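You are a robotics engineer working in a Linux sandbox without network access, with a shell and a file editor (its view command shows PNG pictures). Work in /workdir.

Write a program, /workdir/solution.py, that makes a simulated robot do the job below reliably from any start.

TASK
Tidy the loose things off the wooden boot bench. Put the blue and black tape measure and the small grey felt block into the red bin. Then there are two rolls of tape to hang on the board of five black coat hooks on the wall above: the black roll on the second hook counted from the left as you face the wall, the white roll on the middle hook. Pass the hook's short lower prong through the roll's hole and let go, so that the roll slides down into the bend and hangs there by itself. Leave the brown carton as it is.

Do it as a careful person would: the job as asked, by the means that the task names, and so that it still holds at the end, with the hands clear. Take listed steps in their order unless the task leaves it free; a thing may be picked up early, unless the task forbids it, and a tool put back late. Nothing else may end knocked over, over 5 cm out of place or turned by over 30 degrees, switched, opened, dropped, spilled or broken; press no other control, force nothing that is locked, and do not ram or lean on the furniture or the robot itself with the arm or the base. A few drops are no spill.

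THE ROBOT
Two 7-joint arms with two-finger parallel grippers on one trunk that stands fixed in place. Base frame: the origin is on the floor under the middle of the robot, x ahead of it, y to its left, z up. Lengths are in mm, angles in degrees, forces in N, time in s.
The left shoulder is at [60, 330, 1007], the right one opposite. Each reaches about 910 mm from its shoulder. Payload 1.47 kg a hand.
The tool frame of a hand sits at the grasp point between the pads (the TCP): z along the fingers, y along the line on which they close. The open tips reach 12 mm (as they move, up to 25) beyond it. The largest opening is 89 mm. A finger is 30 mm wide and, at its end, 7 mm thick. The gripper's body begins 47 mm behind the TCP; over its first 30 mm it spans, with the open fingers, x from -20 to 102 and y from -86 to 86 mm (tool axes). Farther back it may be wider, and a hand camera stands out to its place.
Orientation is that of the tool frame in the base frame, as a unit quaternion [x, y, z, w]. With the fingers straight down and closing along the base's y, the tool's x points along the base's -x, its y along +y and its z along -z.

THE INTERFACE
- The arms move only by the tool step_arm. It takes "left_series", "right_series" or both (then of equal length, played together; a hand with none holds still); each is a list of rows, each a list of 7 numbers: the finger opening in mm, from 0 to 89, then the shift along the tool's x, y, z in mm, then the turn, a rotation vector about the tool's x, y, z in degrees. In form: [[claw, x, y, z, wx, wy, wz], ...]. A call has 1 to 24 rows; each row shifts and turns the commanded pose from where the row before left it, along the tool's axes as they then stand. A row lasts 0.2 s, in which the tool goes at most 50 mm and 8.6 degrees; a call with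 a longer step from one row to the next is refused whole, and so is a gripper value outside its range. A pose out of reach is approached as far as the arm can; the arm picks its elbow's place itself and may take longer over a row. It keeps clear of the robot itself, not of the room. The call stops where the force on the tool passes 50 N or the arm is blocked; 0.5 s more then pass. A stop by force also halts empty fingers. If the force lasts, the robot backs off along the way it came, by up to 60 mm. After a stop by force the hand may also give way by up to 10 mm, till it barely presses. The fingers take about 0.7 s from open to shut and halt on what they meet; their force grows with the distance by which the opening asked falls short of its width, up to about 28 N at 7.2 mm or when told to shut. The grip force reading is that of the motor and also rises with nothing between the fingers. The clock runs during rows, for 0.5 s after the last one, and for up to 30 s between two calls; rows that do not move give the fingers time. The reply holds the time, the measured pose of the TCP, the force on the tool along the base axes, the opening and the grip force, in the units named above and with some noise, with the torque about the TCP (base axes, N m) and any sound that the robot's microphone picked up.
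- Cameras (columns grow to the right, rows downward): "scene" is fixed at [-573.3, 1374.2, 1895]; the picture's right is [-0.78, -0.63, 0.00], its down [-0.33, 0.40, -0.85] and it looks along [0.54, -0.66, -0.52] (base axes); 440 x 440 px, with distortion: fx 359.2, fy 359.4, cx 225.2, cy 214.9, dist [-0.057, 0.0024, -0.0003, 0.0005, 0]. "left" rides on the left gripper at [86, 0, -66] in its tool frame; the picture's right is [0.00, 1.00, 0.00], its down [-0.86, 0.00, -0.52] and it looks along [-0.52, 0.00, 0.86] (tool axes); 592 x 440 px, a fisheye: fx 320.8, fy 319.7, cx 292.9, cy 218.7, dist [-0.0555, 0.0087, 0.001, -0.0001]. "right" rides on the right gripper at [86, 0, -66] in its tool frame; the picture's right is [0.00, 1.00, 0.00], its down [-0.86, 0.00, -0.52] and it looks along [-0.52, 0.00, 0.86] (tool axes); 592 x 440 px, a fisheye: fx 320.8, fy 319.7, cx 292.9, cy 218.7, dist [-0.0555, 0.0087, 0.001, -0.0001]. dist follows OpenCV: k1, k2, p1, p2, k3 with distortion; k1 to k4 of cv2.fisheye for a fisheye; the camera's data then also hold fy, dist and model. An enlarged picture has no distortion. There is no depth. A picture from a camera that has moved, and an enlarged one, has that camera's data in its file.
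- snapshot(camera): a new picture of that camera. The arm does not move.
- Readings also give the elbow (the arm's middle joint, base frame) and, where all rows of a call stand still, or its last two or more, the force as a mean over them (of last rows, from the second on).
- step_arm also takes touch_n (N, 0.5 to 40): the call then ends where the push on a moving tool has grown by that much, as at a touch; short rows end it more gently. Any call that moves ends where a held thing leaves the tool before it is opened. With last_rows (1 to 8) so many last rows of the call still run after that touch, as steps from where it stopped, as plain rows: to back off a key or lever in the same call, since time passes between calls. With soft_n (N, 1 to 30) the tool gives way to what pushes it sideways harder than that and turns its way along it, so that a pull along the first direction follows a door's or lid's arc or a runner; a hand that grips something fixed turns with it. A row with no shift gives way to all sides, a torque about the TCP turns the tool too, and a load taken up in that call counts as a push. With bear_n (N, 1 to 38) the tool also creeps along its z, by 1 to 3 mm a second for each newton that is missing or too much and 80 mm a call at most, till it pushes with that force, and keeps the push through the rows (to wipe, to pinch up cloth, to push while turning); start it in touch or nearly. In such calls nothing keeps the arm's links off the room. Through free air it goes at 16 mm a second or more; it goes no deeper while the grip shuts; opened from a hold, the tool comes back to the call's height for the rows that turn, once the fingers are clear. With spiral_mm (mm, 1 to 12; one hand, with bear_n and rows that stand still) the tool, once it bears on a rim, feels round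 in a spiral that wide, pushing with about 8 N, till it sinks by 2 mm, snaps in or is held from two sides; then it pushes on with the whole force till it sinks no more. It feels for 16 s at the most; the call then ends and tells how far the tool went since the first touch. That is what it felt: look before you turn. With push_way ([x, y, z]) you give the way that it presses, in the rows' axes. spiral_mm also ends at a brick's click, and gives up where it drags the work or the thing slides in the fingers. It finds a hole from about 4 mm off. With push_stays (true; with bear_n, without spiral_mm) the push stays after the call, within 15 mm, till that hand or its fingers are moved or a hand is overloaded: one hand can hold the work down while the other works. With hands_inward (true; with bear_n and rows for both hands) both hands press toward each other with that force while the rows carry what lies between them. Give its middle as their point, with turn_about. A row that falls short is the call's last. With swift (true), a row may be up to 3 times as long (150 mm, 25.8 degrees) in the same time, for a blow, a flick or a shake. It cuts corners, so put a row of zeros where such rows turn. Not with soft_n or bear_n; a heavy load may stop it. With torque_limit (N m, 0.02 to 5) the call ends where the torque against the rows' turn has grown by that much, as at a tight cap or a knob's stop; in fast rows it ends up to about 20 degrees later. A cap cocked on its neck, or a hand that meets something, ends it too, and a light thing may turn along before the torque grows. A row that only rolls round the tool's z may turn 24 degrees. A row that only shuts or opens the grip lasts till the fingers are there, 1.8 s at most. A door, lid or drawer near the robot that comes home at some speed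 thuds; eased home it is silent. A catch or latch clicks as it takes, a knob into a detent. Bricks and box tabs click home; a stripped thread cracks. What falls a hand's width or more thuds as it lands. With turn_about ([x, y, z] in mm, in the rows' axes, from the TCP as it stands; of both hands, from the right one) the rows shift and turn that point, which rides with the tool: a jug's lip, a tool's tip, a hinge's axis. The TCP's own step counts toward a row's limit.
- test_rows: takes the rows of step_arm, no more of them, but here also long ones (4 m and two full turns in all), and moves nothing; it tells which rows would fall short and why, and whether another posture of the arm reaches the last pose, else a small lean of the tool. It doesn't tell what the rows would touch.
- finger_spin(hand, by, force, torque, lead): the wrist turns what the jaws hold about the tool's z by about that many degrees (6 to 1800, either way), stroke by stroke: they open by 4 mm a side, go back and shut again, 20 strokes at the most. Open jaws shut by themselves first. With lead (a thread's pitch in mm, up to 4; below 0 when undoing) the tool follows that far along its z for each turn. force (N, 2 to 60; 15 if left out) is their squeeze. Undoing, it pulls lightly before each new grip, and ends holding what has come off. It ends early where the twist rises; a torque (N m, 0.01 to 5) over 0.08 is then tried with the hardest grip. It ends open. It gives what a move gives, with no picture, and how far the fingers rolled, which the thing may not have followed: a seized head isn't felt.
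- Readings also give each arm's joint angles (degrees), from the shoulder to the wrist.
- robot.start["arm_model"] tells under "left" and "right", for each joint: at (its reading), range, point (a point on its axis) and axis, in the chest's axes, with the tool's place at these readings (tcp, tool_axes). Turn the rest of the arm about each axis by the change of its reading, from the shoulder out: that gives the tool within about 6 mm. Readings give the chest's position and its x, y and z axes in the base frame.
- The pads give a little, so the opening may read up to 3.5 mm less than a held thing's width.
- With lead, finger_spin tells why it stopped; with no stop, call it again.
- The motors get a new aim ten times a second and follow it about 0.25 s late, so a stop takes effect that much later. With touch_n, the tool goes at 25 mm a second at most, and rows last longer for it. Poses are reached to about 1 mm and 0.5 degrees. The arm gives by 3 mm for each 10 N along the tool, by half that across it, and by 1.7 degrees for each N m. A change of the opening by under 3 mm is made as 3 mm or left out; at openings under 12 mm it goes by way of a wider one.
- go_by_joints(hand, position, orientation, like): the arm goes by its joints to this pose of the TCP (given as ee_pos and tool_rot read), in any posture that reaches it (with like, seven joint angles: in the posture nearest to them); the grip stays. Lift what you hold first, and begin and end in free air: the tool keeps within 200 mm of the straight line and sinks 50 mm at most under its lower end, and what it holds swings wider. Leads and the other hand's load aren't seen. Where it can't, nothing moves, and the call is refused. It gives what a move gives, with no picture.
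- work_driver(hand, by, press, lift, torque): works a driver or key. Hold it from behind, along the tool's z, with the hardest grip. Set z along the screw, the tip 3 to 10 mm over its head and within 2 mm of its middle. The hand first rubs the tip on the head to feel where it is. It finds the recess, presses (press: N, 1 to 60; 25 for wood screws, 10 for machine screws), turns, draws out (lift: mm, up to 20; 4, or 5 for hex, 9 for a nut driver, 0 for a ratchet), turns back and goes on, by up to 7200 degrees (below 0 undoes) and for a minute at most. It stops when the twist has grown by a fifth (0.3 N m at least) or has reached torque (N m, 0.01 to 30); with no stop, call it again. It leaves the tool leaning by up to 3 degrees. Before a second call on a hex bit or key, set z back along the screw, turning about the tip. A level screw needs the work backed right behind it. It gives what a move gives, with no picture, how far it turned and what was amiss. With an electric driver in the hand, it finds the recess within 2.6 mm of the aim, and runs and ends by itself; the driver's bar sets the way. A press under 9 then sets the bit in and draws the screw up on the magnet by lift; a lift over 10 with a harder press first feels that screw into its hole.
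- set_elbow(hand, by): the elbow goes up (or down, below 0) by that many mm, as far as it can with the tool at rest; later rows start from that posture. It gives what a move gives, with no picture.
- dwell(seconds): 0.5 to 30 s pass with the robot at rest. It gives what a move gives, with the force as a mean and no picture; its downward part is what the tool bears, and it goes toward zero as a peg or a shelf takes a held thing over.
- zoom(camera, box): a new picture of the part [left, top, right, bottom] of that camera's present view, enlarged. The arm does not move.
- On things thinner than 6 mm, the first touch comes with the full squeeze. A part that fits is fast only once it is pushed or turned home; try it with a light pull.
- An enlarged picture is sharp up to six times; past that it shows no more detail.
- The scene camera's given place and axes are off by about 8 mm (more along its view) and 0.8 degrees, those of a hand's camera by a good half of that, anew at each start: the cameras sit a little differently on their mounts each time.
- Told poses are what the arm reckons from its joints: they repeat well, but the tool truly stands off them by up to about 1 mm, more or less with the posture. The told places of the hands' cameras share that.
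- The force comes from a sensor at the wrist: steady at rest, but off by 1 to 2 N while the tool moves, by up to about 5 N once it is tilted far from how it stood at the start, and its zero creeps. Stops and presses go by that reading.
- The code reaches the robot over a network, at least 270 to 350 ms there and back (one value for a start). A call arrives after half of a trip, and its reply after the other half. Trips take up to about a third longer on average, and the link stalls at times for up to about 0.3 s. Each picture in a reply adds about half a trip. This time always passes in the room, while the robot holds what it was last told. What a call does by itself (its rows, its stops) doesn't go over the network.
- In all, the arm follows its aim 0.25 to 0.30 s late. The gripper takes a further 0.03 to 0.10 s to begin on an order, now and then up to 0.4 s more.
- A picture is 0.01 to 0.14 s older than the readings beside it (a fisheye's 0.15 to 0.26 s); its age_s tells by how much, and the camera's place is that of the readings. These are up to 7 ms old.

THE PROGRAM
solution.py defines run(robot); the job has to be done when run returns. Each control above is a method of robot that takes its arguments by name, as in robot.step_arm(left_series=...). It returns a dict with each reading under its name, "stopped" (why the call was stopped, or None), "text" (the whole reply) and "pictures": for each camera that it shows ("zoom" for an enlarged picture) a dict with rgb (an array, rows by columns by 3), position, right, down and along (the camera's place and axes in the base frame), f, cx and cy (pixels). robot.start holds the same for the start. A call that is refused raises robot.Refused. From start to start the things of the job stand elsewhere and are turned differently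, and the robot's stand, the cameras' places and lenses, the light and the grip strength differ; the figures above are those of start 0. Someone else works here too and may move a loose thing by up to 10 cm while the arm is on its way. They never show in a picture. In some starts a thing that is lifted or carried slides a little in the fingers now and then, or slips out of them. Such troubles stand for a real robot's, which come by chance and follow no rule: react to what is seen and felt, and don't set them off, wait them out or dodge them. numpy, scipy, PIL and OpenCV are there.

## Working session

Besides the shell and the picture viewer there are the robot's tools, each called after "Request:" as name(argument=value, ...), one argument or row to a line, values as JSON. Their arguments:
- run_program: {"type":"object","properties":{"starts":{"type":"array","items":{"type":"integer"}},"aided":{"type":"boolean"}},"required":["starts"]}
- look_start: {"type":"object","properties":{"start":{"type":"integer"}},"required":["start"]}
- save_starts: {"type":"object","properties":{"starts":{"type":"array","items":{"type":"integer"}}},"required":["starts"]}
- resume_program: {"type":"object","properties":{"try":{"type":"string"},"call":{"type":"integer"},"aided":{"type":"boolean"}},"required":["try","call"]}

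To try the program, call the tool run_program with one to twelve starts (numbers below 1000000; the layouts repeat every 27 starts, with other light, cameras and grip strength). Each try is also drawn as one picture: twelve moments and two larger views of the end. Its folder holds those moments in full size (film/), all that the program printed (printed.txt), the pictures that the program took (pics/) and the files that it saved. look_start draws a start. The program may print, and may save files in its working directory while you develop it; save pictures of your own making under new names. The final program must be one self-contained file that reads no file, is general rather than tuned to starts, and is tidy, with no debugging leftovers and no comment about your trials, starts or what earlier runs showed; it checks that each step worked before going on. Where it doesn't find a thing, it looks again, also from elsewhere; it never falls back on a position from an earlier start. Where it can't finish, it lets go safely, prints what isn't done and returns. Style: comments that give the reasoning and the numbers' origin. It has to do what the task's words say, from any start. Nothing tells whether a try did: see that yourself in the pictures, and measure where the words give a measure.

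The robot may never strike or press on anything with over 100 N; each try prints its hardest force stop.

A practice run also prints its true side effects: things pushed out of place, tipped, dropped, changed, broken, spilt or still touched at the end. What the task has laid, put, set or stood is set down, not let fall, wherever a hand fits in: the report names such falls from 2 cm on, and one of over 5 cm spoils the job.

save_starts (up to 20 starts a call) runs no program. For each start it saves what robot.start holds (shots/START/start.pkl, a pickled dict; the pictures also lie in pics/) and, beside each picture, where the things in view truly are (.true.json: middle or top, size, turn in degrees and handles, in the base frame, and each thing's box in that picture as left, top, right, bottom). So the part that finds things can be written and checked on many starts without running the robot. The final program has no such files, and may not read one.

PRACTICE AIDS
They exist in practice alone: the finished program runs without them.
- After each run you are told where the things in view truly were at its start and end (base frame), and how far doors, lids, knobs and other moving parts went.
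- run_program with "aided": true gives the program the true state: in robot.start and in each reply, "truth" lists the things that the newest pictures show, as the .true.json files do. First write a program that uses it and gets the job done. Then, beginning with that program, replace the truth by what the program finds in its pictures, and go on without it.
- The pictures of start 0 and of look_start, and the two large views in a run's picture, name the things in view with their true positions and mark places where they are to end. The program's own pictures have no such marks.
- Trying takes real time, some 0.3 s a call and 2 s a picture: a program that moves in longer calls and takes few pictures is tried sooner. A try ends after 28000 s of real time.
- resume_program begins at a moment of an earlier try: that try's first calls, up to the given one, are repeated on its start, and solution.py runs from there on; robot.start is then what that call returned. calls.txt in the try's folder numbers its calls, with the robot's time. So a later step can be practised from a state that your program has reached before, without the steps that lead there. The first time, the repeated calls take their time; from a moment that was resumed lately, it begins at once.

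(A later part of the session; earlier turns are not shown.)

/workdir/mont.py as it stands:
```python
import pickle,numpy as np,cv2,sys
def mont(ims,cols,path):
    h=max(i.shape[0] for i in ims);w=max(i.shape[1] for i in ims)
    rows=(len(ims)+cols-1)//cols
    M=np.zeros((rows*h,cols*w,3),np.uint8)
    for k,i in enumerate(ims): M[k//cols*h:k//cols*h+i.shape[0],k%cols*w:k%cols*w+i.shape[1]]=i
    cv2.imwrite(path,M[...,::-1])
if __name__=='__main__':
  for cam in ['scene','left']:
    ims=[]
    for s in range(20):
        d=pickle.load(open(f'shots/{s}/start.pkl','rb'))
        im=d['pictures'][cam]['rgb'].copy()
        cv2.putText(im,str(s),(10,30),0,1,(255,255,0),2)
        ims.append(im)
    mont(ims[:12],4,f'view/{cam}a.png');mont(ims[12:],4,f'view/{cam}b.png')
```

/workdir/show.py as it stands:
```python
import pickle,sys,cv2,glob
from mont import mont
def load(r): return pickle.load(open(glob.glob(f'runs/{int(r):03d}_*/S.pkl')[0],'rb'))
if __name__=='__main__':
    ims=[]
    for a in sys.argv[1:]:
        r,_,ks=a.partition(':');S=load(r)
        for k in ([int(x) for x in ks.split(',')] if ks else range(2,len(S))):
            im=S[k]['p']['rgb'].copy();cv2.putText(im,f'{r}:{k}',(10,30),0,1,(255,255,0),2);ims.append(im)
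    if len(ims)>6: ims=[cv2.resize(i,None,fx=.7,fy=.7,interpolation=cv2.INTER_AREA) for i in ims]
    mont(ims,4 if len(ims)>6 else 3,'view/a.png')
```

Request:
run_program(
  starts=[0,2,3],
  aided=true,
)

```text
start 0: the program ran to its end; ended at 999 s after 2517 calls; force stops 0; side effects: none; picture: runs/014_start0/film.png
truly, at the start (base frame, mm): tape measure middle [471.0, 275.0, 493.0], turned 41.0 degrees; parts bin middle [607.0, 82.0, 490.0], turned 5.0 degrees; felt block middle [390.0, 451.0, 477.0], turned -19.0 degrees; tape roll middle [134.0, 700.0, 480.0], turned -45.0 degrees; second coat hooks hook top [180.0, 732.0, 1568.0], turned -45.0 degrees; tape roll middle [233.0, 601.0, 480.0], turned -45.0 degrees; third coat hooks hook top [279.0, 633.0, 1568.0], turned -45.0 degrees
truly, at the end (base frame, mm): tape measure middle [610.0, 31.0, 497.0], turned 64.0 degrees; parts bin middle [607.0, 82.0, 490.0], turned 5.0 degrees; felt block middle [604.0, 129.0, 481.0], turned -85.0 degrees; tape roll middle [134.0, 700.0, 480.0], turned -45.0 degrees; second coat hooks hook top [180.0, 732.0, 1568.0], turned -45.0 degrees; tape roll middle [233.0, 601.0, 480.0], turned -45.0 degrees; third coat hooks hook top [279.0, 633.0, 1568.0], turned -45.0 degrees
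rees; an
   test: left hand would fall short: row 2, 3, 4, 5, 6, 7 (row 2: the arm would meet the robot's body; short by 430.0 mm and 19.0 degrees; 
   test: left hand would fall short: row 1, 2, 3, 4, 5 (row 1: the arm would meet the robot's body; short by 38.0 mm and 18.0 degrees; anot
   test: left hand would fall short: row 1, 2, 3, 4, 5 (row 1: the arm would meet the robot's body; short by 435.0 mm and 93.0 degrees; ano
   test: left hand would fall short: row 2, 3, 4, 5 (row 2: joint 2, 7 at its end (1 is at the shoulder); short by 100.0 mm and 100.0 degre
   test: left hand would fall short: row 2, 3, 4, 5, 6, 7 (row 2: the arm would meet the robot's body; short by 30.0 mm and 14.0 degrees; a
   test: left hand would fall short: row 2, 3, 4, 5, 6, 7 (row 2: the arm would meet the robot's body; short by 431.0 mm and 93.0 degrees; 
   test: left hand would fall short: row 1, 2, 3, 4, 5 (row 1: the arm would meet the robot's body; short by 110.0 mm and 10.0 degrees; ano
   test: left hand would fall short: row 1, 2, 3, 4, 5 (row 1: the arm would meet the robot's body; short by 452.0 mm and 20.0 degrees; ano
   test: left hand would fall short: row 3, 4, 5 (row 3: the arm would meet the robot's body; short by 447.0 mm and 20.0 degrees; another p
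   test: left hand would fall short: row 2, 3, 4, 5, 6, 7 (row 2: the arm would meet the robot's body; short by 76.0 mm and 7.0 degrees; an
   test: left hand would fall short: row 2, 3, 4, 5, 6, 7 (row 2: the arm would meet the robot's body; short by 439.0 mm and 20.0 degrees; 
   test: left hand would fall short: row 1, 2, 3, 4, 5 (row 1: the arm would meet the robot's body; short by 63.0 mm and 28.0 degrees; anot
   test: left hand would fall short: row 1, 2, 3, 4, 5 (row 1: the arm would meet the robot's body; short by 439.0 mm and 92.0 degrees; ano
   test: left hand would fall short: row 3, 4, 5 (row 3: the arm would meet the robot's body; short by 475.0 mm and 100.0 degrees; another 
   test: left hand would fall short: row 2, 3, 4, 5, 6, 7 (row 2: the arm would meet the robot's body; short by 31.0 mm and 14.0 degrees; a
   test: left hand would fall short: row 2, 3, 4, 5, 6, 7 (row 2: the arm would meet the robot's body; short by 422.0 mm and 90.0 degrees; 
[108s c2515] plan white roll None
Setback: no way was found to take the white roll where it belongs.
[999s c2517] parked left True
Not done: the black roll onto the second hook; the white roll onto the middle hook.
[999s c2517] end; tests 2472 cpu 36

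start 2: the program ran to its end; ended at 300 s after 199 calls; force stops 0; side effects: none; picture: runs/014_start2/film.png
truly, at the start (base frame, mm): tape measure middle [500.0, -44.0, 493.0], turned -3.0 degrees; parts bin middle [532.0, -429.0, 490.0], turned 72.0 degrees; felt block middle [506.0, -167.0, 477.0], turned -104.0 degrees; tape roll middle [590.0, 350.0, 480.0], turned -90.0 degrees; second coat hooks hook top [645.0, 340.0, 1568.0], turned -90.0 degrees; tape roll middle [590.0, 210.0, 480.0], turned -90.0 degrees; third coat hooks hook top [645.0, 200.0, 1568.0], turned -90.0 degrees
truly, at the end (base frame, mm): tape measure middle [580.0, -444.0, 497.0], turned -2.0 degrees; parts bin middle [532.0, -429.0, 490.0], turned 72.0 degrees; felt block middle [495.0, -415.0, 481.0], turned -49.0 degrees; tape roll middle [645.0, 340.0, 1498.0], turned -90.0 degrees; second coat hooks hook top [645.0, 340.0, 1568.0], turned -90.0 degrees; tape roll middle [646.0, 201.0, 1498.0], turned -90.0 degrees; third coat hooks hook top [645.0, 200.0, 1568.0], turned -90.0 degrees
12.3] F [-0.1  0.1  0.3]
[96s c63] look#7 wall 701.7 0.1  red bin:[-8.7  1.8]/-1 tape measure:[0.1 0.3]/-1 felt block:[ 1.3 -2.4]/-1
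[102s c65] parked right True
[108s c68] rack [ 98.  98.  98. 100.  99.] moved [-1.2  1.7  4.9] err [ 2.1 -0.4  1.3]
[108s c70] plan black roll left at [584.2 392.5 492.8] lean 30 yaw 0 open 50.0 cost 0 held [-14.2  43.   29.7] tests 28 cpu 5
[116s c73] look#9 wall 704.5 0.1  black roll:[ 0.3 -1. ]/0 white roll:[ 0.3 -1.7]/0
[116s c75] plan black roll left at [587.7 392.  492.8] lean 30 yaw 0 open 50.0 cost 0 held [-14.2  43.   29.7] tests 30 cpu 6
[126s c78] feel False off [-0.   0.2  1.8] F [ 0.1 -0.6  1. ]
[130s c80] taken, width 24.8 force [ 0.  -0.6 -0.2]
[138s c83] grip#10 held [-3.7 43.5 12. ] axis 29.5 sup 0.62 roll err [ 0.5 -0.5  1.5] tilt 58.6 58
[138s c83] rack [90. 95. 97. 46.  0.] moved [-0.1 -0.  -1.2] err [ 1.  -0.5  0.7]
[141s c86] grip#11 held [-3.9 43.8 13.1] axis 29.6 sup 0.63 roll err [0.2 0.1 1. ] tilt 57.6 57
[141s c86] rack [92. 31. 60.  0.  0.] moved [ 0.8  0.  -1.1] err [ 0.5 -0.4 -0.6]
[147s c91] feel False off [-0.5  0.2 -0.3] F [-0.7  0.2  2.2]
[189s c125] grip#12 held [-3.4 43.7 12.4] axis 29.5 sup 0.62 roll err [-0.3 -0.6  1.2] tilt 58.3 58
[189s c125] thread True 18 8/1.0:[0.4,-0.1,1.0]
[198s c131] hangs black roll True sup 0.99 [ 1.2 -0.   4.6 -0.5  0.1 -0. ]
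[198s c133] plan white roll left at [587.8 165.3 492.8] lean 30 yaw 0 open 50.0 cost 0 held [-14.2 -43.   29.7] tests 34 cpu 6
[206s c136] look#14 wall 702.7 0.1  white roll:[ 0.3 -1.7]/0
[206s c138] plan white roll left at [587.8 165.3 492.8] lean 30 yaw 0 open 50.0 cost 0 held [-14.2 -43.   29.7] tests 36 cpu 6
[217s c142] feel False off [-0.6  0.2  0.1] F [ 0.1 -0.8  1. ]
[221s c144] taken, width 24.8 force [ 0.3 -0.6 -0.3]
[230s c147] grip#15 held [ -4.2 -42.5  11.5] axis 29.6 sup 0.64 roll err [-0.2 -1.   0.8] tilt 58.4 58
[230s c147] rack [31. 46. 90. 98. 91.] moved [-0.4 -0.4  0.7] err [ 0.8 -0.8  0.1]
[234s c151] grip#16 held [ -3.7 -43.1  12.2] axis 29.5 sup 0.64 roll err [-0.1 -1.   1. ] tilt 58.1 58
[234s c151] rack [ 0. 25. 27. 97. 65.] moved [ 0.  -0.1  0.1] err [ 0.9 -0.8  0.2]
[239s c155] feel False off [ 0.6 -0.8  0.7] F [-0.4  0.5  2.3]
[283s c191] grip#17 held [ -3.8 -43.2  11.5] axis 29.5 sup 0.63 roll err [-0.3 -0.7  0.7] tilt 58.4 58
[283s c191] thread True 19 9/1.2:[0.1,0.0,3.1]
[293s c197] hangs white roll True sup 1.0 [-0.4  0.9 -0.2  0.6  0.4  0. ]
[300s c199] parked left True
Done.
[300s c199] end; tests 39 cpu 7

start 3: the program ran to its end; ended at 1601 s after 989 calls; force stops 0; side effects: none; picture: runs/014_start3/film.png
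truly, at the start (base frame, mm): tape measure middle [453.0, -124.0, 493.0], turned 53.0 degrees; parts bin middle [453.0, -433.0, 490.0], turned -118.0 degrees; felt block middle [643.0, -70.0, 477.0], turned -65.0 degrees; tape roll middle [590.0, 350.0, 480.0], turned -90.0 degrees; second coat hooks hook top [645.0, 340.0, 1568.0], turned -90.0 degrees; tape roll middle [590.0, 210.0, 480.0], turned -90.0 degrees; third coat hooks hook top [645.0, 200.0, 1568.0], turned -90.0 degrees
truly, at the end (base frame, mm): tape measure middle [416.0, -415.0, 497.0], turned 61.0 degrees; parts bin middle [453.0, -434.0, 490.0], turned -118.0 degrees; felt block middle [432.0, -289.0, 495.0], turned -176.0 degrees; tape roll middle [490.0, 388.0, 480.0], turned -79.0 degrees; second coat hooks hook top [645.0, 340.0, 1568.0], turned -90.0 degrees; tape roll middle [646.0, 200.0, 1498.0], turned -90.0 degrees; third coat hooks hook top [645.0, 200.0, 1568.0], turned -90.0 degrees
ut of reach, as the roll now sits in the fingers.
[1439s c885] look#140 wall 702.0 0.1 
[1448s c889] look#141 wall 701.9 0.1  white roll:[-0.3  0.2]/0
[1461s c896] feel True off [ 0.1 -0.4 17.9] F [-0.3  1.  -1.6]
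[1464s c900] plan black roll left at [488.9 428.9 492.8] lean 30 yaw 0 open 50.0 cost 0 held [-14.2  43.   29.7] tests 435 cpu 68
[1468s c903] look#142 wall 701.8 0.1  black roll:[-1.   1.6]/0 white roll:[-0.3  0.2]/0
[1468s c905] plan black roll left at [486.4 428.5 492.8] lean 30 yaw 0 open 50.0 cost 0 held [-14.2  43.   29.7] tests 437 cpu 68
[1476s c907] feel False off [-0.8 -0.7 -1.8] F [-0.5  1.1 -0.2]
[1480s c909] taken, width 24.5 force [-0.4  0.8 -1.6]
[1488s c912] grip#143 held [-4.  41.5  9.8] axis 26.8 sup 0.59 roll err [0.3 1.7 0.2] tilt 61.1 61
[1488s c912] rack [97. 98. 97. 50.  0.] moved [-0.2 -0.1 -0. ] err [ 0.3  1.5 -2. ]
   test: left hand would fall short: row 1, 2 (row 1: joint 5 at its end (1 is at the shoulder); short by 39.0 mm and 2.0 degrees; another 
Setback: the hook is out of reach, as the roll now sits in the fingers.
[1488s c914] look#144 wall 701.8 0.1 
[1498s c918] look#145 wall 702.1 0.1  white roll:[-0.3  0.2]/0
[1508s c923] feel True off [ 0.1  0.3 17.5] F [-0.2  1.  -1.7]
[1511s c927] plan white roll left at [587.2 253.2 492.8] lean 30 yaw 0 open 50.0 cost 0 held [-14.2  43.   29.7] tests 442 cpu 69
[1516s c930] look#146 wall 702.8 0.1  black roll:[0.1 0.5]/0 white roll:[-0.3  0.2]/0
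[1516s c932] plan white roll left at [587.2 253.2 492.8] lean 30 yaw 0 open 50.0 cost 0 held [-14.2  43.   29.7] tests 444 cpu 69
[1524s c934] feel False off [-0.4 -1.   0.5] F [-0.5  0.6 -0.1]
[1528s c936] taken, width 24.8 force [-0.9  0.8 -1.5]
[1536s c939] grip#147 held [-3.  42.  12.5] axis 29.8 sup 0.58 roll err [0.3 1.1 0.2] tilt 58.2 58
[1536s c939] rack [96. 97. 98. 97. 50.] moved [-0.   0.1  0.2] err [ 0.5  1.6 -1.9]
[1540s c943] grip#148 held [-3.  41.8 12.6] axis 29.8 sup 0.57 roll err [0.2 1.9 0.4] tilt 57.9 58
[1540s c943] rack [65. 86. 38. 67.  0.] moved [-0.5 -0.1  0.4] err [ 0.6  1.5 -1.3]
[1545s c947] feel False off [-0.3 -0.3  0.7] F [-1.2  1.2 -1.4]
[1585s c981] grip#149 held [-3.2 42.  12.9] axis 29.8 sup 0.56 roll err [ 0.3  2.  -0.2] tilt 58.2 58
[1585s c981] thread True 18 8/0.3:[1.4,0.1,3.4]
[1594s c987] hangs white roll True sup 0.98 [-0.6  0.1 -0.  -0.8  0.7 -0. ]
[1601s c989] parked left True
Not done: the felt block into the bin; the black roll onto the second hook.
[1601s c989] end; tests 447 cpu 69
```

```bash
cd /workdir && grep -v "test:" runs/014_start3/printed.txt | cut -c1-220 | head -70; echo; grep -c . runs/014_start3/printed.txt; grep Setback runs/014_start3/printed.txt | uniq -c; echo; grep -v "test:" runs/014_start0/printed.txt | cut -c1-220 | head -50
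```

```text
[0s c0] look#1 wall 705.7 -0.0 
[0s c0] look#1 wall 699.6 -0.0 
[0s c8] plan tape measure right at [ 453.9 -124.8  504.1] lean 0 yaw -127 open 54 cost 0 held [-0.   0.  44.1] tests 8 cpu 2
[19s c20] look#2 wall 701.9 -0.0  tape measure:[1.1 0.6]/-1
[19s c22] plan tape measure right at [ 454.1 -123.4  504.1] lean 0 yaw -128 open 54 cost 0 held [-0.   0.  44.1] tests 18 cpu 2
[30s c26] feel False off [ 0.9 -0.6 -0.3] F [0.2 0.2 0.1]
[34s c28] taken, width 31.9 force [ 0.1  0.2 -2.4]
   STOPPED step_arm stopped in row 7 (right hand): the held thing left the tool; the commanded pose is now the measured one
   SOUND heard: thud
Setback: the tape measure slipped out of the fingers.
[38s c30] SEARCH tape measure
[43s c33] look#3 wall 702.3 -0.1  red bin:[-2.1  0.5]/-1 tape measure:[-0.3 -0.8]/1 felt block:[-0.6 -1. ]/-0
[43s c35] plan tape measure right at [ 463.7 -286.8  504.1] lean 0 yaw 53 open 54 cost 0 held [ 0.  -0.  44.1] tests 21 cpu 3
[50s c40] look#4 wall 703.1 -0.1  red bin:[-2.1  0.5]/-1 tape measure:[-1.4 -2.7]/-0 felt block:[ -50.2 -499.5]/65
[50s c42] plan tape measure right at [ 462.6 -288.7  504.1] lean 0 yaw 52 open 54 cost 0 held [ 0.  -0.  44.1] tests 25 cpu 4
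[58s c44] feel False off [ 0.6 -0.3 -0.4] F [0.1 0.2 0. ]
[63s c46] taken, width 31.9 force [ 0.6 -0.2 -2.8]
[65s c48] in hand: slid [ 2.3  0.2 -0.4] tilt 0
[65s c48] look#5 wall 703.1 -0.1  red bin:[ 4.1 -6.2]/-0 felt block:[  -0.7 -499.5]/65
[79s c55] feel True off [-0.4 -0.2 12. ] F [ 0.   0.2 -2.6]
[82s c58] look#6 wall 704.1 -0.1  red bin:[ 5.1 -5.8]/-1 tape measure:[-2.  -2.2]/0 felt block:[ -21.9 -500. ]/65
[82s c80] plan felt block right at [ 616.8 -570.   491.7] lean 30 yaw 0 open 72 cost 18 held [-12.1   0.   29.6] tests 48 cpu 6
[104s c105] look#7 wall 703.0 -0.1 
[104s c105] SEARCH felt block
[107s c108] look#8 wall 701.9 -0.1  red bin:[ 5.1 -5.8]/-1
[110s c111] look#9 wall 702.0 -0.1  red bin:[ 5.1 -5.8]/-1 tape measure:[-2.  -2.2]/0
[110s c113] plan felt block right at [641.4 -71.9 484.8] lean 10 yaw -156 open 89.0 cost 36 held [ 3.6  0.  24.6] tests 74 cpu 8
[119s c116] look#10 wall 702.0 -0.2  white roll:[0.3 0.3]/0 felt block:[ 0.6 -0.6]/-1
[119s c118] plan felt block right at [642.3 -71.2 486.7] lean 20 yaw -155 open 89.0 cost 37 held [ 7.7  0.  25.6] tests 76 cpu 8
[127s c120] feel False off [1.  0.2 1.1] F [-0.6  0.5 -0.2]
[132s c122] taken, width 70.1 force [-0.7  1.1 -0.6]
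   STOPPED step_arm stopped in row 10 (right hand): the held thing left the tool; the commanded pose is now the measured one
   SOUND heard: thud
Setback: the felt block slipped out of the fingers.
[136s c124] SEARCH felt block
[141s c127] look#11 wall 702.0 -0.1  red bin:[ 5.1 -5.8]/-1 tape measure:[-2.  -2.2]/0 felt block:[-1.7 -1.2]/-1
[141s c129] plan felt block right at [ 581.8 -178.1  489.1] lean 10 yaw -6 open 72 cost 6 held [-3.6  0.  29. ] tests 79 cpu 9
[147s c134] look#12 wall 700.6 -0.1  red bin:[ 5.1 -5.8]/-1 tape measure(fallen):[-37.9 -45.2]/73 felt block:[-0.9 -0.9]/-1
[147s c136] plan felt block right at [ 582.6 -177.7  489.1] lean 10 yaw -5 open 72 cost 6 held [-3.6  0.  29. ] tests 83 cpu 10
[155s c138] feel False off [-0.2  0.3 -0.7] F [ 0.2  0.3 -0.3]
[160s c140] taken, width 49.9 force [-0.1  0.1 -0.6]
   STOPPED step_arm stopped in row 11 (right hand): the held thing left the tool; the commanded pose is now the measured one
Setback: the felt block slipped out of the fingers.
[164s c142] SEARCH felt block
[167s c145] look#13 wall 701.9 -0.1  red bin:[ 5.1 -4.8]/-1
[169s c148] look#14 wall 702.1 -0.1  red bin:[ 5.1 -4.8]/-1 tape measure:[-3.1  1.4]/13
[173s c151] look#15 wall 701.5 -0.1  red bin:[ 5.1 -4.8]/-1 tape measure:[-7.5  2. ]/5
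[181s c153] parked right True
[187s c156] look#16 wall 700.5 -0.0 
[194s c158] parked left True
[203s c167] look#17 wall 701.5 -0.0 
[213s c175] parked right True
[219s c178] look#18 wall 701.2 -0.0 
[227s c180] parked left True
[227s c182] plan felt block right at [ 351.7 -574.   486.7] lean 0 yaw 154 open 72 cost 0 held [ 0.  -0.  26.7] tests 105 cpu 13
[234s c187] look#19 wall 701.2 -0.0  red bin:[ 5.1 -4.8]/-1 tape measure:[6.8 5. ]/-2
[234s c187] SEARCH felt block
[241s c190] look#20 wall 701.1 -0.0  red bin:[ 5.1 -4.8]/-1
[243s c193] look#21 wall 701.4 -0.0  red bin:[ 5.1 -4.8]/-1 tape measure:[6.8 5. ]/-2
[247s c196] look#22 wall 701.0 -0.0 
[254s c198] parked right True
[263s c207] look#23 wall 700.7 0.0 
[270s c209] parked left True
[280s c218] look#24 wall 701.7 0.0 
[290s c226] parked right True
[296s c229] look#25 wall 701.0 0.1 
[304s c231] parked left True
[304s c233] plan felt block right at [ 341.5 -568.3  486.7] lean 0 yaw 153 open 72 cost 0 held [ 0.  -0.  26.7] tests 134 cpu 17
[308s c235] look#26 wall 701.0 0.1  red bin:[ 5.1 -4.8]/-1 tape measure:[19.1 12.3]/-54
[308s c235] SEARCH felt block

496
      1 Setback: the tape measure slipped out of the fingers.
      2 Setback: the felt block slipped out of the fingers.
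      1 Setback: the looks at the felt block did not agree.
      1 Setback: the right arm fell short.
      1 Setback: the looks at the felt block did not agree.
      5 Setback: the hook is out of reach, as the roll now sits in the fingers.

[0s c0] look#1 wall 700.4 44.9 
[0s c0] look#1 wall 697.9 44.9 
[0s c2] plan tape measure left at [468.8 275.6 504.1] lean 0 yaw 176 open 54 cost 0 held [-0.   0.  44.1] tests 2 cpu 2
[9s c7] look#2 wall 701.1 44.9  red bin:[-0.6 -1.4]/-1 tape measure:[0.4 0.6]/-0 felt block:[-0.1  1.3]/1
[9s c9] plan tape measure left at [471.4 275.6 504.1] lean 0 yaw 176 open 54 cost 0 held [-0.   0.  44.1] tests 6 cpu 2
[19s c13] feel False off [ 0.2  0.4 -0.3] F [ 0.   0.4 -0.2]
[23s c15] taken, width 32.0 force [ 0.3  0.2 -2.6]
[27s c17] in hand: slid [ 1.6 -0.4 -0.2] tilt 0
[27s c17] look#3 wall 701.1 44.9  red bin:[-0.6 -1.4]/-1
[40s c24] feel True off [ 0.1 -0.4 11.8] F [ 0.1  0.  -2.8]
[44s c27] look#4 wall 703.8 44.9  red bin:[0.3 0.6]/-0 tape measure:[3.3 5.5]/1
[44s c34] plan felt block left at [389.9 452.3 486.7] lean 0 yaw 117 open 72 cost 0 held [ 0.  -0.  26.7] tests 14 cpu 4
[55s c44] look#5 wall 702.3 44.9  felt block:[-0.6  0. ]/-0
[55s c51] plan felt block left at [389.4 451.  486.7] lean 0 yaw 116 open 72 cost 0 held [ 0.  -0.  26.7] tests 28 cpu 4
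[68s c55] feel False off [-0.8  0.3  0. ] F [ 0.   0.3 -0.1]
[72s c57] taken, width 49.9 force [-0.4  0.  -0.7]
[82s c60] in hand: slid [-1.6 -0.1  7.5] tilt 1
[82s c60] look#6 wall 703.0 44.8  red bin:[0.3 0.6]/-0
[95s c67] feel True off [ 0.8 -0.2 19.3] F [0.  0.3 0.3]
[98s c70] look#7 wall 703.3 44.8  red bin:[-0.6 -0.6]/-0 tape measure:[-0.7  1. ]/-2 felt block:[-0.3  1.5]/-0
[108s c75] rack [ 99. 100.  99. 100.  98.] moved [-1.4 -1.7  4.5] err [ 1.   0.2 -1.5]
[108s c315] plan black roll None
Setback: no way was found to take the black roll where it belongs.
[108s c555] plan black roll None
Setback: no way was found to take the black roll where it belongs.
[108s c795] plan black roll None
Setback: no way was found to take the black roll where it belongs.
[108s c1035] plan black roll None
Setback: no way was found to take the black roll where it belongs.
[108s c1275] plan black roll None
Setback: no way was found to take the black roll where it belongs.
[108s c1523] plan white roll None
Setback: no way was found to take the white roll where it belongs.
[108s c1771] plan white roll None
Setback: no way was found to take the white roll where it belongs.
[108s c2019] plan white roll None
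Setback: no way was found to take the white roll where it belongs.
[108s c2267] plan white roll None
Setback: no way was found to take the white roll where it belongs.
[108s c2515] plan white roll None
Setback: no way was found to take the white roll where it belongs.
[999s c2517] parked left True
Not done: the black roll onto the second hook; the white roll onto the middle hook.
[999s c2517] end; tests 2472 cpu 36
```

View /workdir/runs/014_start3/film.png

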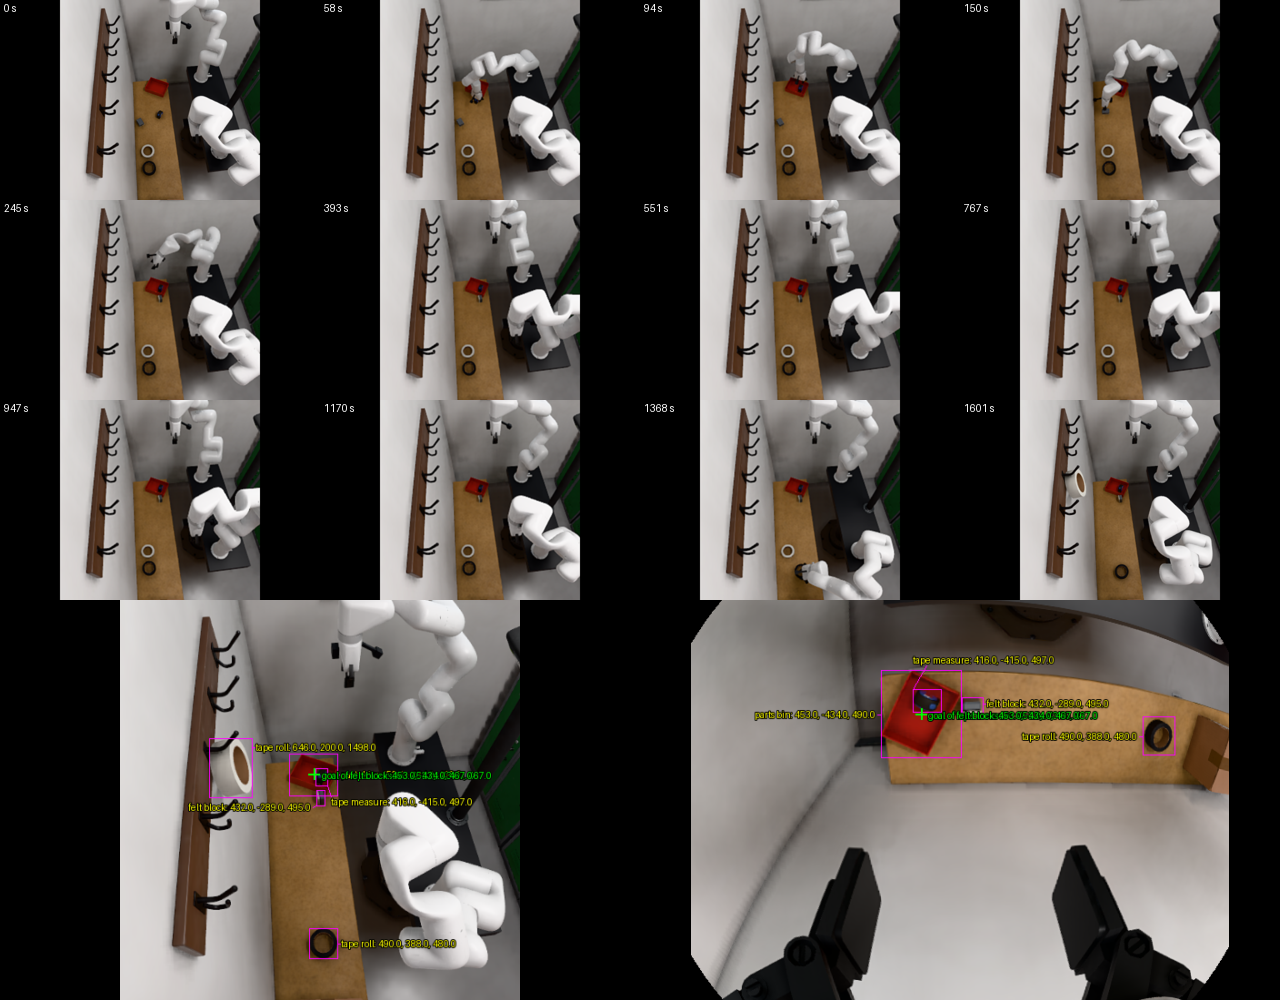

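```bash
cd /workdir && cat kin.py; python - <<'E'
import pickle
d=pickle.load(open('shots/0/start.pkl','rb'))
for s in('left','right'): print(d['arm_model'][s]['range'],d['arm_model'][s]['at'])
print(d['arm_model']['left']['point'],d['arm_model']['left']['axis'])
E
grep "test:" runs/014_start0/printed.txt | sed -n '20,34p' | cut -c1-200; grep -n "joint 5" runs/014_start3/printed.txt | tail -8 | cut -c1-200; sed -i "s/^def load(r).*/def load(r): return pickle.load(open(glob.glob(f'runs\/{r}*\/S.pkl')[0],'rb'))/" show.py; python show.py 014_start3:4,12,13,14,15,19
```

```text
import numpy as np
def dot(a,b): return (a*b).sum(-1)
def units(v): return v/(np.linalg.norm(v,axis=-1,keepdims=True)+1e-12)
def turn(axis,deg):
    x,y,z=axis;K=np.array([[0,-z,y],[z,0,-x],[-y,x,0]],float)
    a=np.radians(np.asarray(deg,float))[...,None,None]
    return np.eye(3)+np.sin(a)*K+(1-np.cos(a))*(K@K)
def apply(R,v): return (R@np.asarray(v)[...,None])[...,0]
def angle_about(axis,a,b):
    return np.degrees(np.arctan2(dot(axis,np.cross(a,b)),dot(a,b)-dot(axis,a)*dot(axis,b)))
def triad(a,b):
    a=units(a);c=units(np.cross(a,b));return np.stack([a,np.cross(c,a),c],-1)
def two_cones(a,ca,b,cb):
    """unit vectors v with v.a=ca, v.b=cb"""
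    ab=dot(a,b);den=1-ab*ab+1e-12
    v=((ca-cb*ab)/den)[...,None]*a+((cb-ca*ab)/den)[...,None]*b
    with np.errstate(invalid='ignore'):
        h=np.sqrt((1-dot(v,v))/den)[...,None]*np.cross(a,b)
    return np.stack([v+h,v-h])
class Chain:
    def __init__(s,start,name):
        m=start['arm_model'][name];C=np.array(start['chest axes'],float);o=np.array(start['chest position'],float)
        s.at=np.array(m['at']);s.lo,s.hi=np.array(m['range']).T
        s.pt=np.array(m['point'])@C+o;s.ax=units(np.array(m['axis'])@C)
        s.p0=np.array(m['tcp'])@C+o
        u,_,vt=np.linalg.svd((np.array(m['tool_axes'])@C).T);s.R0=u@vt
    def links(s,q):
        q=np.asarray(q,float);R=np.broadcast_to(np.eye(3),q.shape[:-1]+(3,3));t=np.zeros(q.shape[:-1]+(3,));out=[]
        for j in range(7):
            J=turn(s.ax[j],q[...,j]-s.at[j]);t=t+apply(R,s.pt[j]-J@s.pt[j]);R=R@J;out.append((R,t))
        return out
    def pose(s,q):
        R,t=s.links(q)[-1];return R@s.p0+t,R@s.R0
    def solve(s,p,R,step=3.0):
        q7=np.arange(s.lo[6]+2,s.hi[6]-2,step);ax=s.ax;S=s.pt[1]
        G=R@s.R0.T;J7=turn(ax[6],s.at[6]-q7);G6=G@J7
        W=p+apply(G,s.pt[6]+J7@(s.pt[4]-s.pt[6])-s.p0)-S
        up,fore=S-s.pt[3],s.pt[4]-s.pt[3]
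        up,fore=up-ax[3]*(up@ax[3]),fore-ax[3]*(fore@ax[3])
        bend0=angle_about(ax[3],up,fore)
        with np.errstate(invalid='ignore'):
            bend=np.degrees(np.arccos((up@up+fore@fore-dot(W,W))/(2*np.linalg.norm(up)*np.linalg.norm(fore))))
        d4=np.sign(bend0)*bend-bend0;J4=turn(ax[3],d4)
        W4=s.pt[3]+J4@(s.pt[4]-s.pt[3])-S;a4=J4@ax[4];a6=G6@ax[5]
        a5=two_cones(units(W),dot(units(W4),a4),a6,np.zeros(len(q7)))
        R3=triad(np.broadcast_to(W,a5.shape),a5)@np.swapaxes(triad(W4,a4),-1,-2)
        rest=np.swapaxes(R3@J4,-1,-2)@G6
        d5=angle_about(ax[4],ax[5],rest@ax[5])
        d6=angle_about(ax[5],ax[4],turn(ax[4],-d5)@rest@ax[4])
        a3=R3@ax[2]
        mid=two_cones(ax[0],a3@ax[0],ax[1],np.full(a3.shape[:-1],ax[1]@ax[2]))
        d2=angle_about(ax[1],ax[2],mid);d1=angle_about(ax[0],mid,a3)
        d3=angle_about(ax[2],ax[1],turn(ax[1],-d2)@turn(ax[0],-d1)@R3@ax[1])
        q=np.stack(np.broadcast_arrays(d1,d2,d3,d4,d5,d6,q7-s.at[6]),-1).reshape(-1,7)+s.at
        middle=(s.lo+s.hi)/2;q=(q-middle+180)%360-180+middle
        return q[((q>s.lo)&(q<s.hi)).all(1)]
[[-175.0, 175.0], [-116.0, 118.0], [-175.0, 175.0], [-3.0, 181.0], [-175.0, 175.0], [-95.0, 178.0], [-175.0, 175.0]] [89.55, -52.4, -32.63, 96.72, -31.98, 126.23, -132.03]
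[[-175.0, 175.0], [-116.0, 118.0], [-175.0, 175.0], [-3.0, 181.0], [-175.0, 175.0], [-95.0, 178.0], [-175.0, 175.0]] [65.17, -41.79, -29.83, 98.86, -21.88, 117.18, -148.42]
[[60.0, 330.0, 0.0], [60.0, 330.0, 0.0], [58.2, 562.1, 178.8], [86.7, 535.4, 213.8], [276.2, 386.6, 469.3], [276.2, 386.6, 469.3], [327.1, 330.2, 372.4]] [[0.0, 0.0, -1.0], [1.0, 0.0079, 0.0], [0.0063, -0.7922, -0.6102], [0.8396, 0.3357, -0.4272], [-0.5402, 0.5988, -0.5912], [0.7425, 0.6698, 0.0], [-0.0001, 0.0002, 1.0]]
   test: left hand would fall short: row 3, 4, 5, 6, 7 (row 3: the arm would meet the robot's body; short by 203.0 mm and 21.0 degrees; ano
   test: left hand would fall short: row 2, 3, 4, 5, 6, 7 (row 2: the arm would meet the robot's body; short by 420.0 mm and 21.0 degrees; 
   test: left hand would fall short: row 2, 3, 4, 5 (row 2: the arm would meet the robot's body; short by 259.0 mm and 116.0 degrees; anoth
   test: left hand would fall short: row 1, 2, 3, 4, 5 (row 1: the arm would meet the robot's body; short by 319.0 mm and 68.0 degrees; ano
   test: left hand would fall short: row 2, 3, 4, 5 (row 2: the arm would meet the robot's body; short by 5.0 mm and 5.0 degrees; another p
   test: left hand would fall short: row 3, 4, 5, 6, 7 (row 3: the arm would meet the robot's body; short by 258.0 mm and 116.0 degrees; an
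   test: left hand would fall short: row 2, 3, 4, 5, 6, 7 (row 2: the arm would meet the robot's body; short by 292.0 mm and 63.0 degrees; 
   test: left hand would fall short: row 2, 3, 4, 5 (row 2: the arm would meet the robot's body; short by 183.0 mm and 19.0 degrees; anothe
   test: left hand would fall short: row 1, 2, 3, 4, 5 (row 1: the arm would meet the robot's body; short by 428.0 mm and 21.0 degrees; ano
   test: left hand would fall short: row 3, 4, 5 (row 3: the arm would meet the robot's body; short by 497.0 mm and 25.0 degrees; another p
   test: left hand would fall short: row 3, 4, 5, 6, 7 (row 3: the arm would meet the robot's body; short by 192.0 mm and 20.0 degrees; ano
   test: left hand would fall short: row 2, 3, 4, 5, 6, 7 (row 2: the arm would meet the robot's body; short by 414.0 mm and 21.0 degrees; 
   test: left hand would fall short: row 2, 3, 4, 5 (row 2: the arm would meet the robot's body; short by 243.0 mm and 106.0 degrees; anoth
   test: left hand would fall short: row 1, 2, 3, 4, 5 (row 1: the arm would meet the robot's body; short by 450.0 mm and 94.0 degrees; ano
   test: left hand would fall short: row 2, 3, 4, 5 (row 2: joint 2, 7 at its end (1 is at the shoulder); short by 101.0 mm and 98.0 degree
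333:   test: right hand would fall short: row 3 (row 3: joint 5, 6 at its end (1 is at the shoulder); short by 57.0 mm and 19.0 degrees; anothe
334:   test: right hand would fall short: row 3 (row 3: joint 5, 6 at its end (1 is at the shoulder); short by 44.0 mm and 32.0 degrees; anothe
336:   test: right hand would fall short: row 4, 5 (row 4: joint 5, 6 at its end (1 is at the shoulder); short by 57.0 mm and 19.0 degrees; ano
337:   test: right hand would fall short: row 4, 5 (row 4: joint 5, 6 at its end (1 is at the shoulder); short by 44.0 mm and 32.0 degrees; ano
361:   test: right hand would fall short: row 3 (row 3: joint 5, 6 at its end (1 is at the shoulder); short by 65.0 mm and 46.0 degrees; anothe
364:   test: right hand would fall short: row 4, 5 (row 4: joint 5, 6 at its end (1 is at the shoulder); short by 65.0 mm and 46.0 degrees; ano
476:   test: left hand would fall short: row 1, 2 (row 1: joint 5 at its end (1 is at the shoulder); short by 39.0 mm and 2.0 degrees; another 
```

View /workdir/view/a.png

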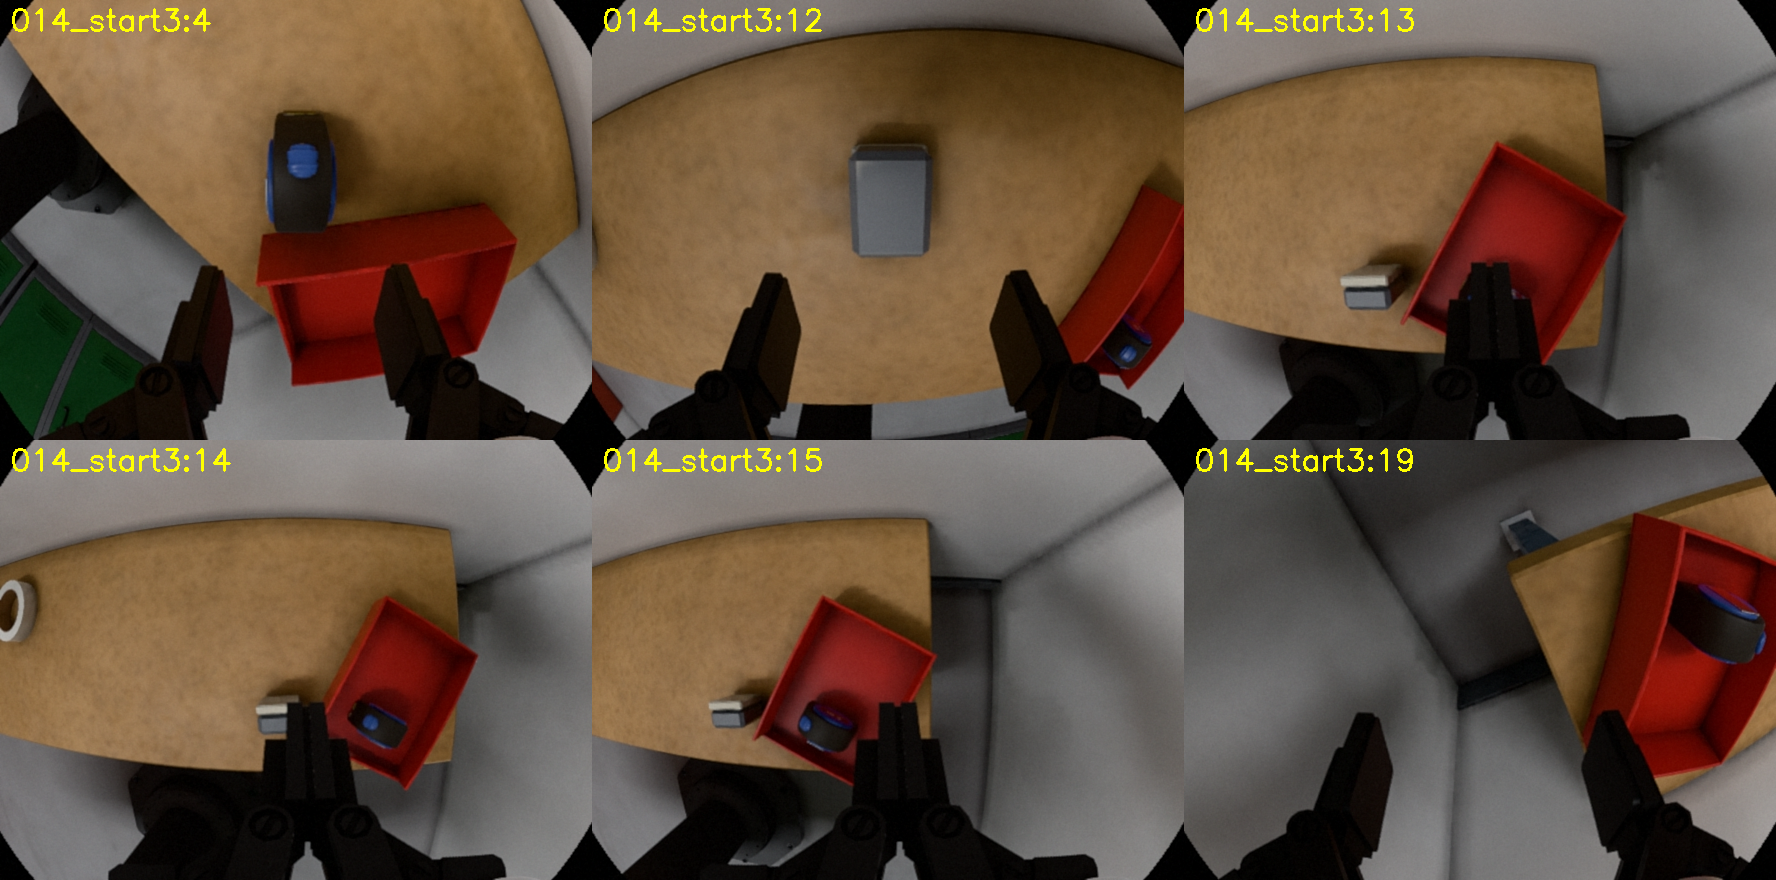

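```bash
cd /workdir && ls runs/014_start0/film | head -20; python - <<'E'
import cv2,glob
from mont import mont
f=sorted(glob.glob('runs/014_start0/film/*'))
ims=[cv2.imread(x)[...,::-1] for x in f]
print([i.shape for i in ims][:2])
mont([ims[k] for k in (0,2,3,6,9,11)],3,'view/a.png')
E
grep -m3 -B1 -A3 "test_rows" runs/014_start0/calls.txt | cut -c1-300; sed -n 70,80p runs/014_start0/calls.txt | cut -c1-200
```

```text
00_0s.png
01_39s.png
02_82s.png
03_135s.png
04_185s.png
05_253s.png
06_346s.png
07_471s.png
08_611s.png
09_750s.png
10_876s.png
11_999s.png
[(400, 640, 3), (400, 640, 3)]
1 1.7 s test_rows
2 2.1 s test_rows
3 2.6 s test_rows
4 3.0 s test_rows
5 4.5 s step_arm
6 8.6 s step_arm
70 98.8 s snapshot
71 99.7 s test_rows
72 100.0 s test_rows
73 103.8 s step_arm
74 108.4 s step_arm
75 108.7 s snapshot
76 109.4 s test_rows
77 109.7 s test_rows
78 110.1 s test_rows
79 110.5 s test_rows
80 110.8 s test_rows
```

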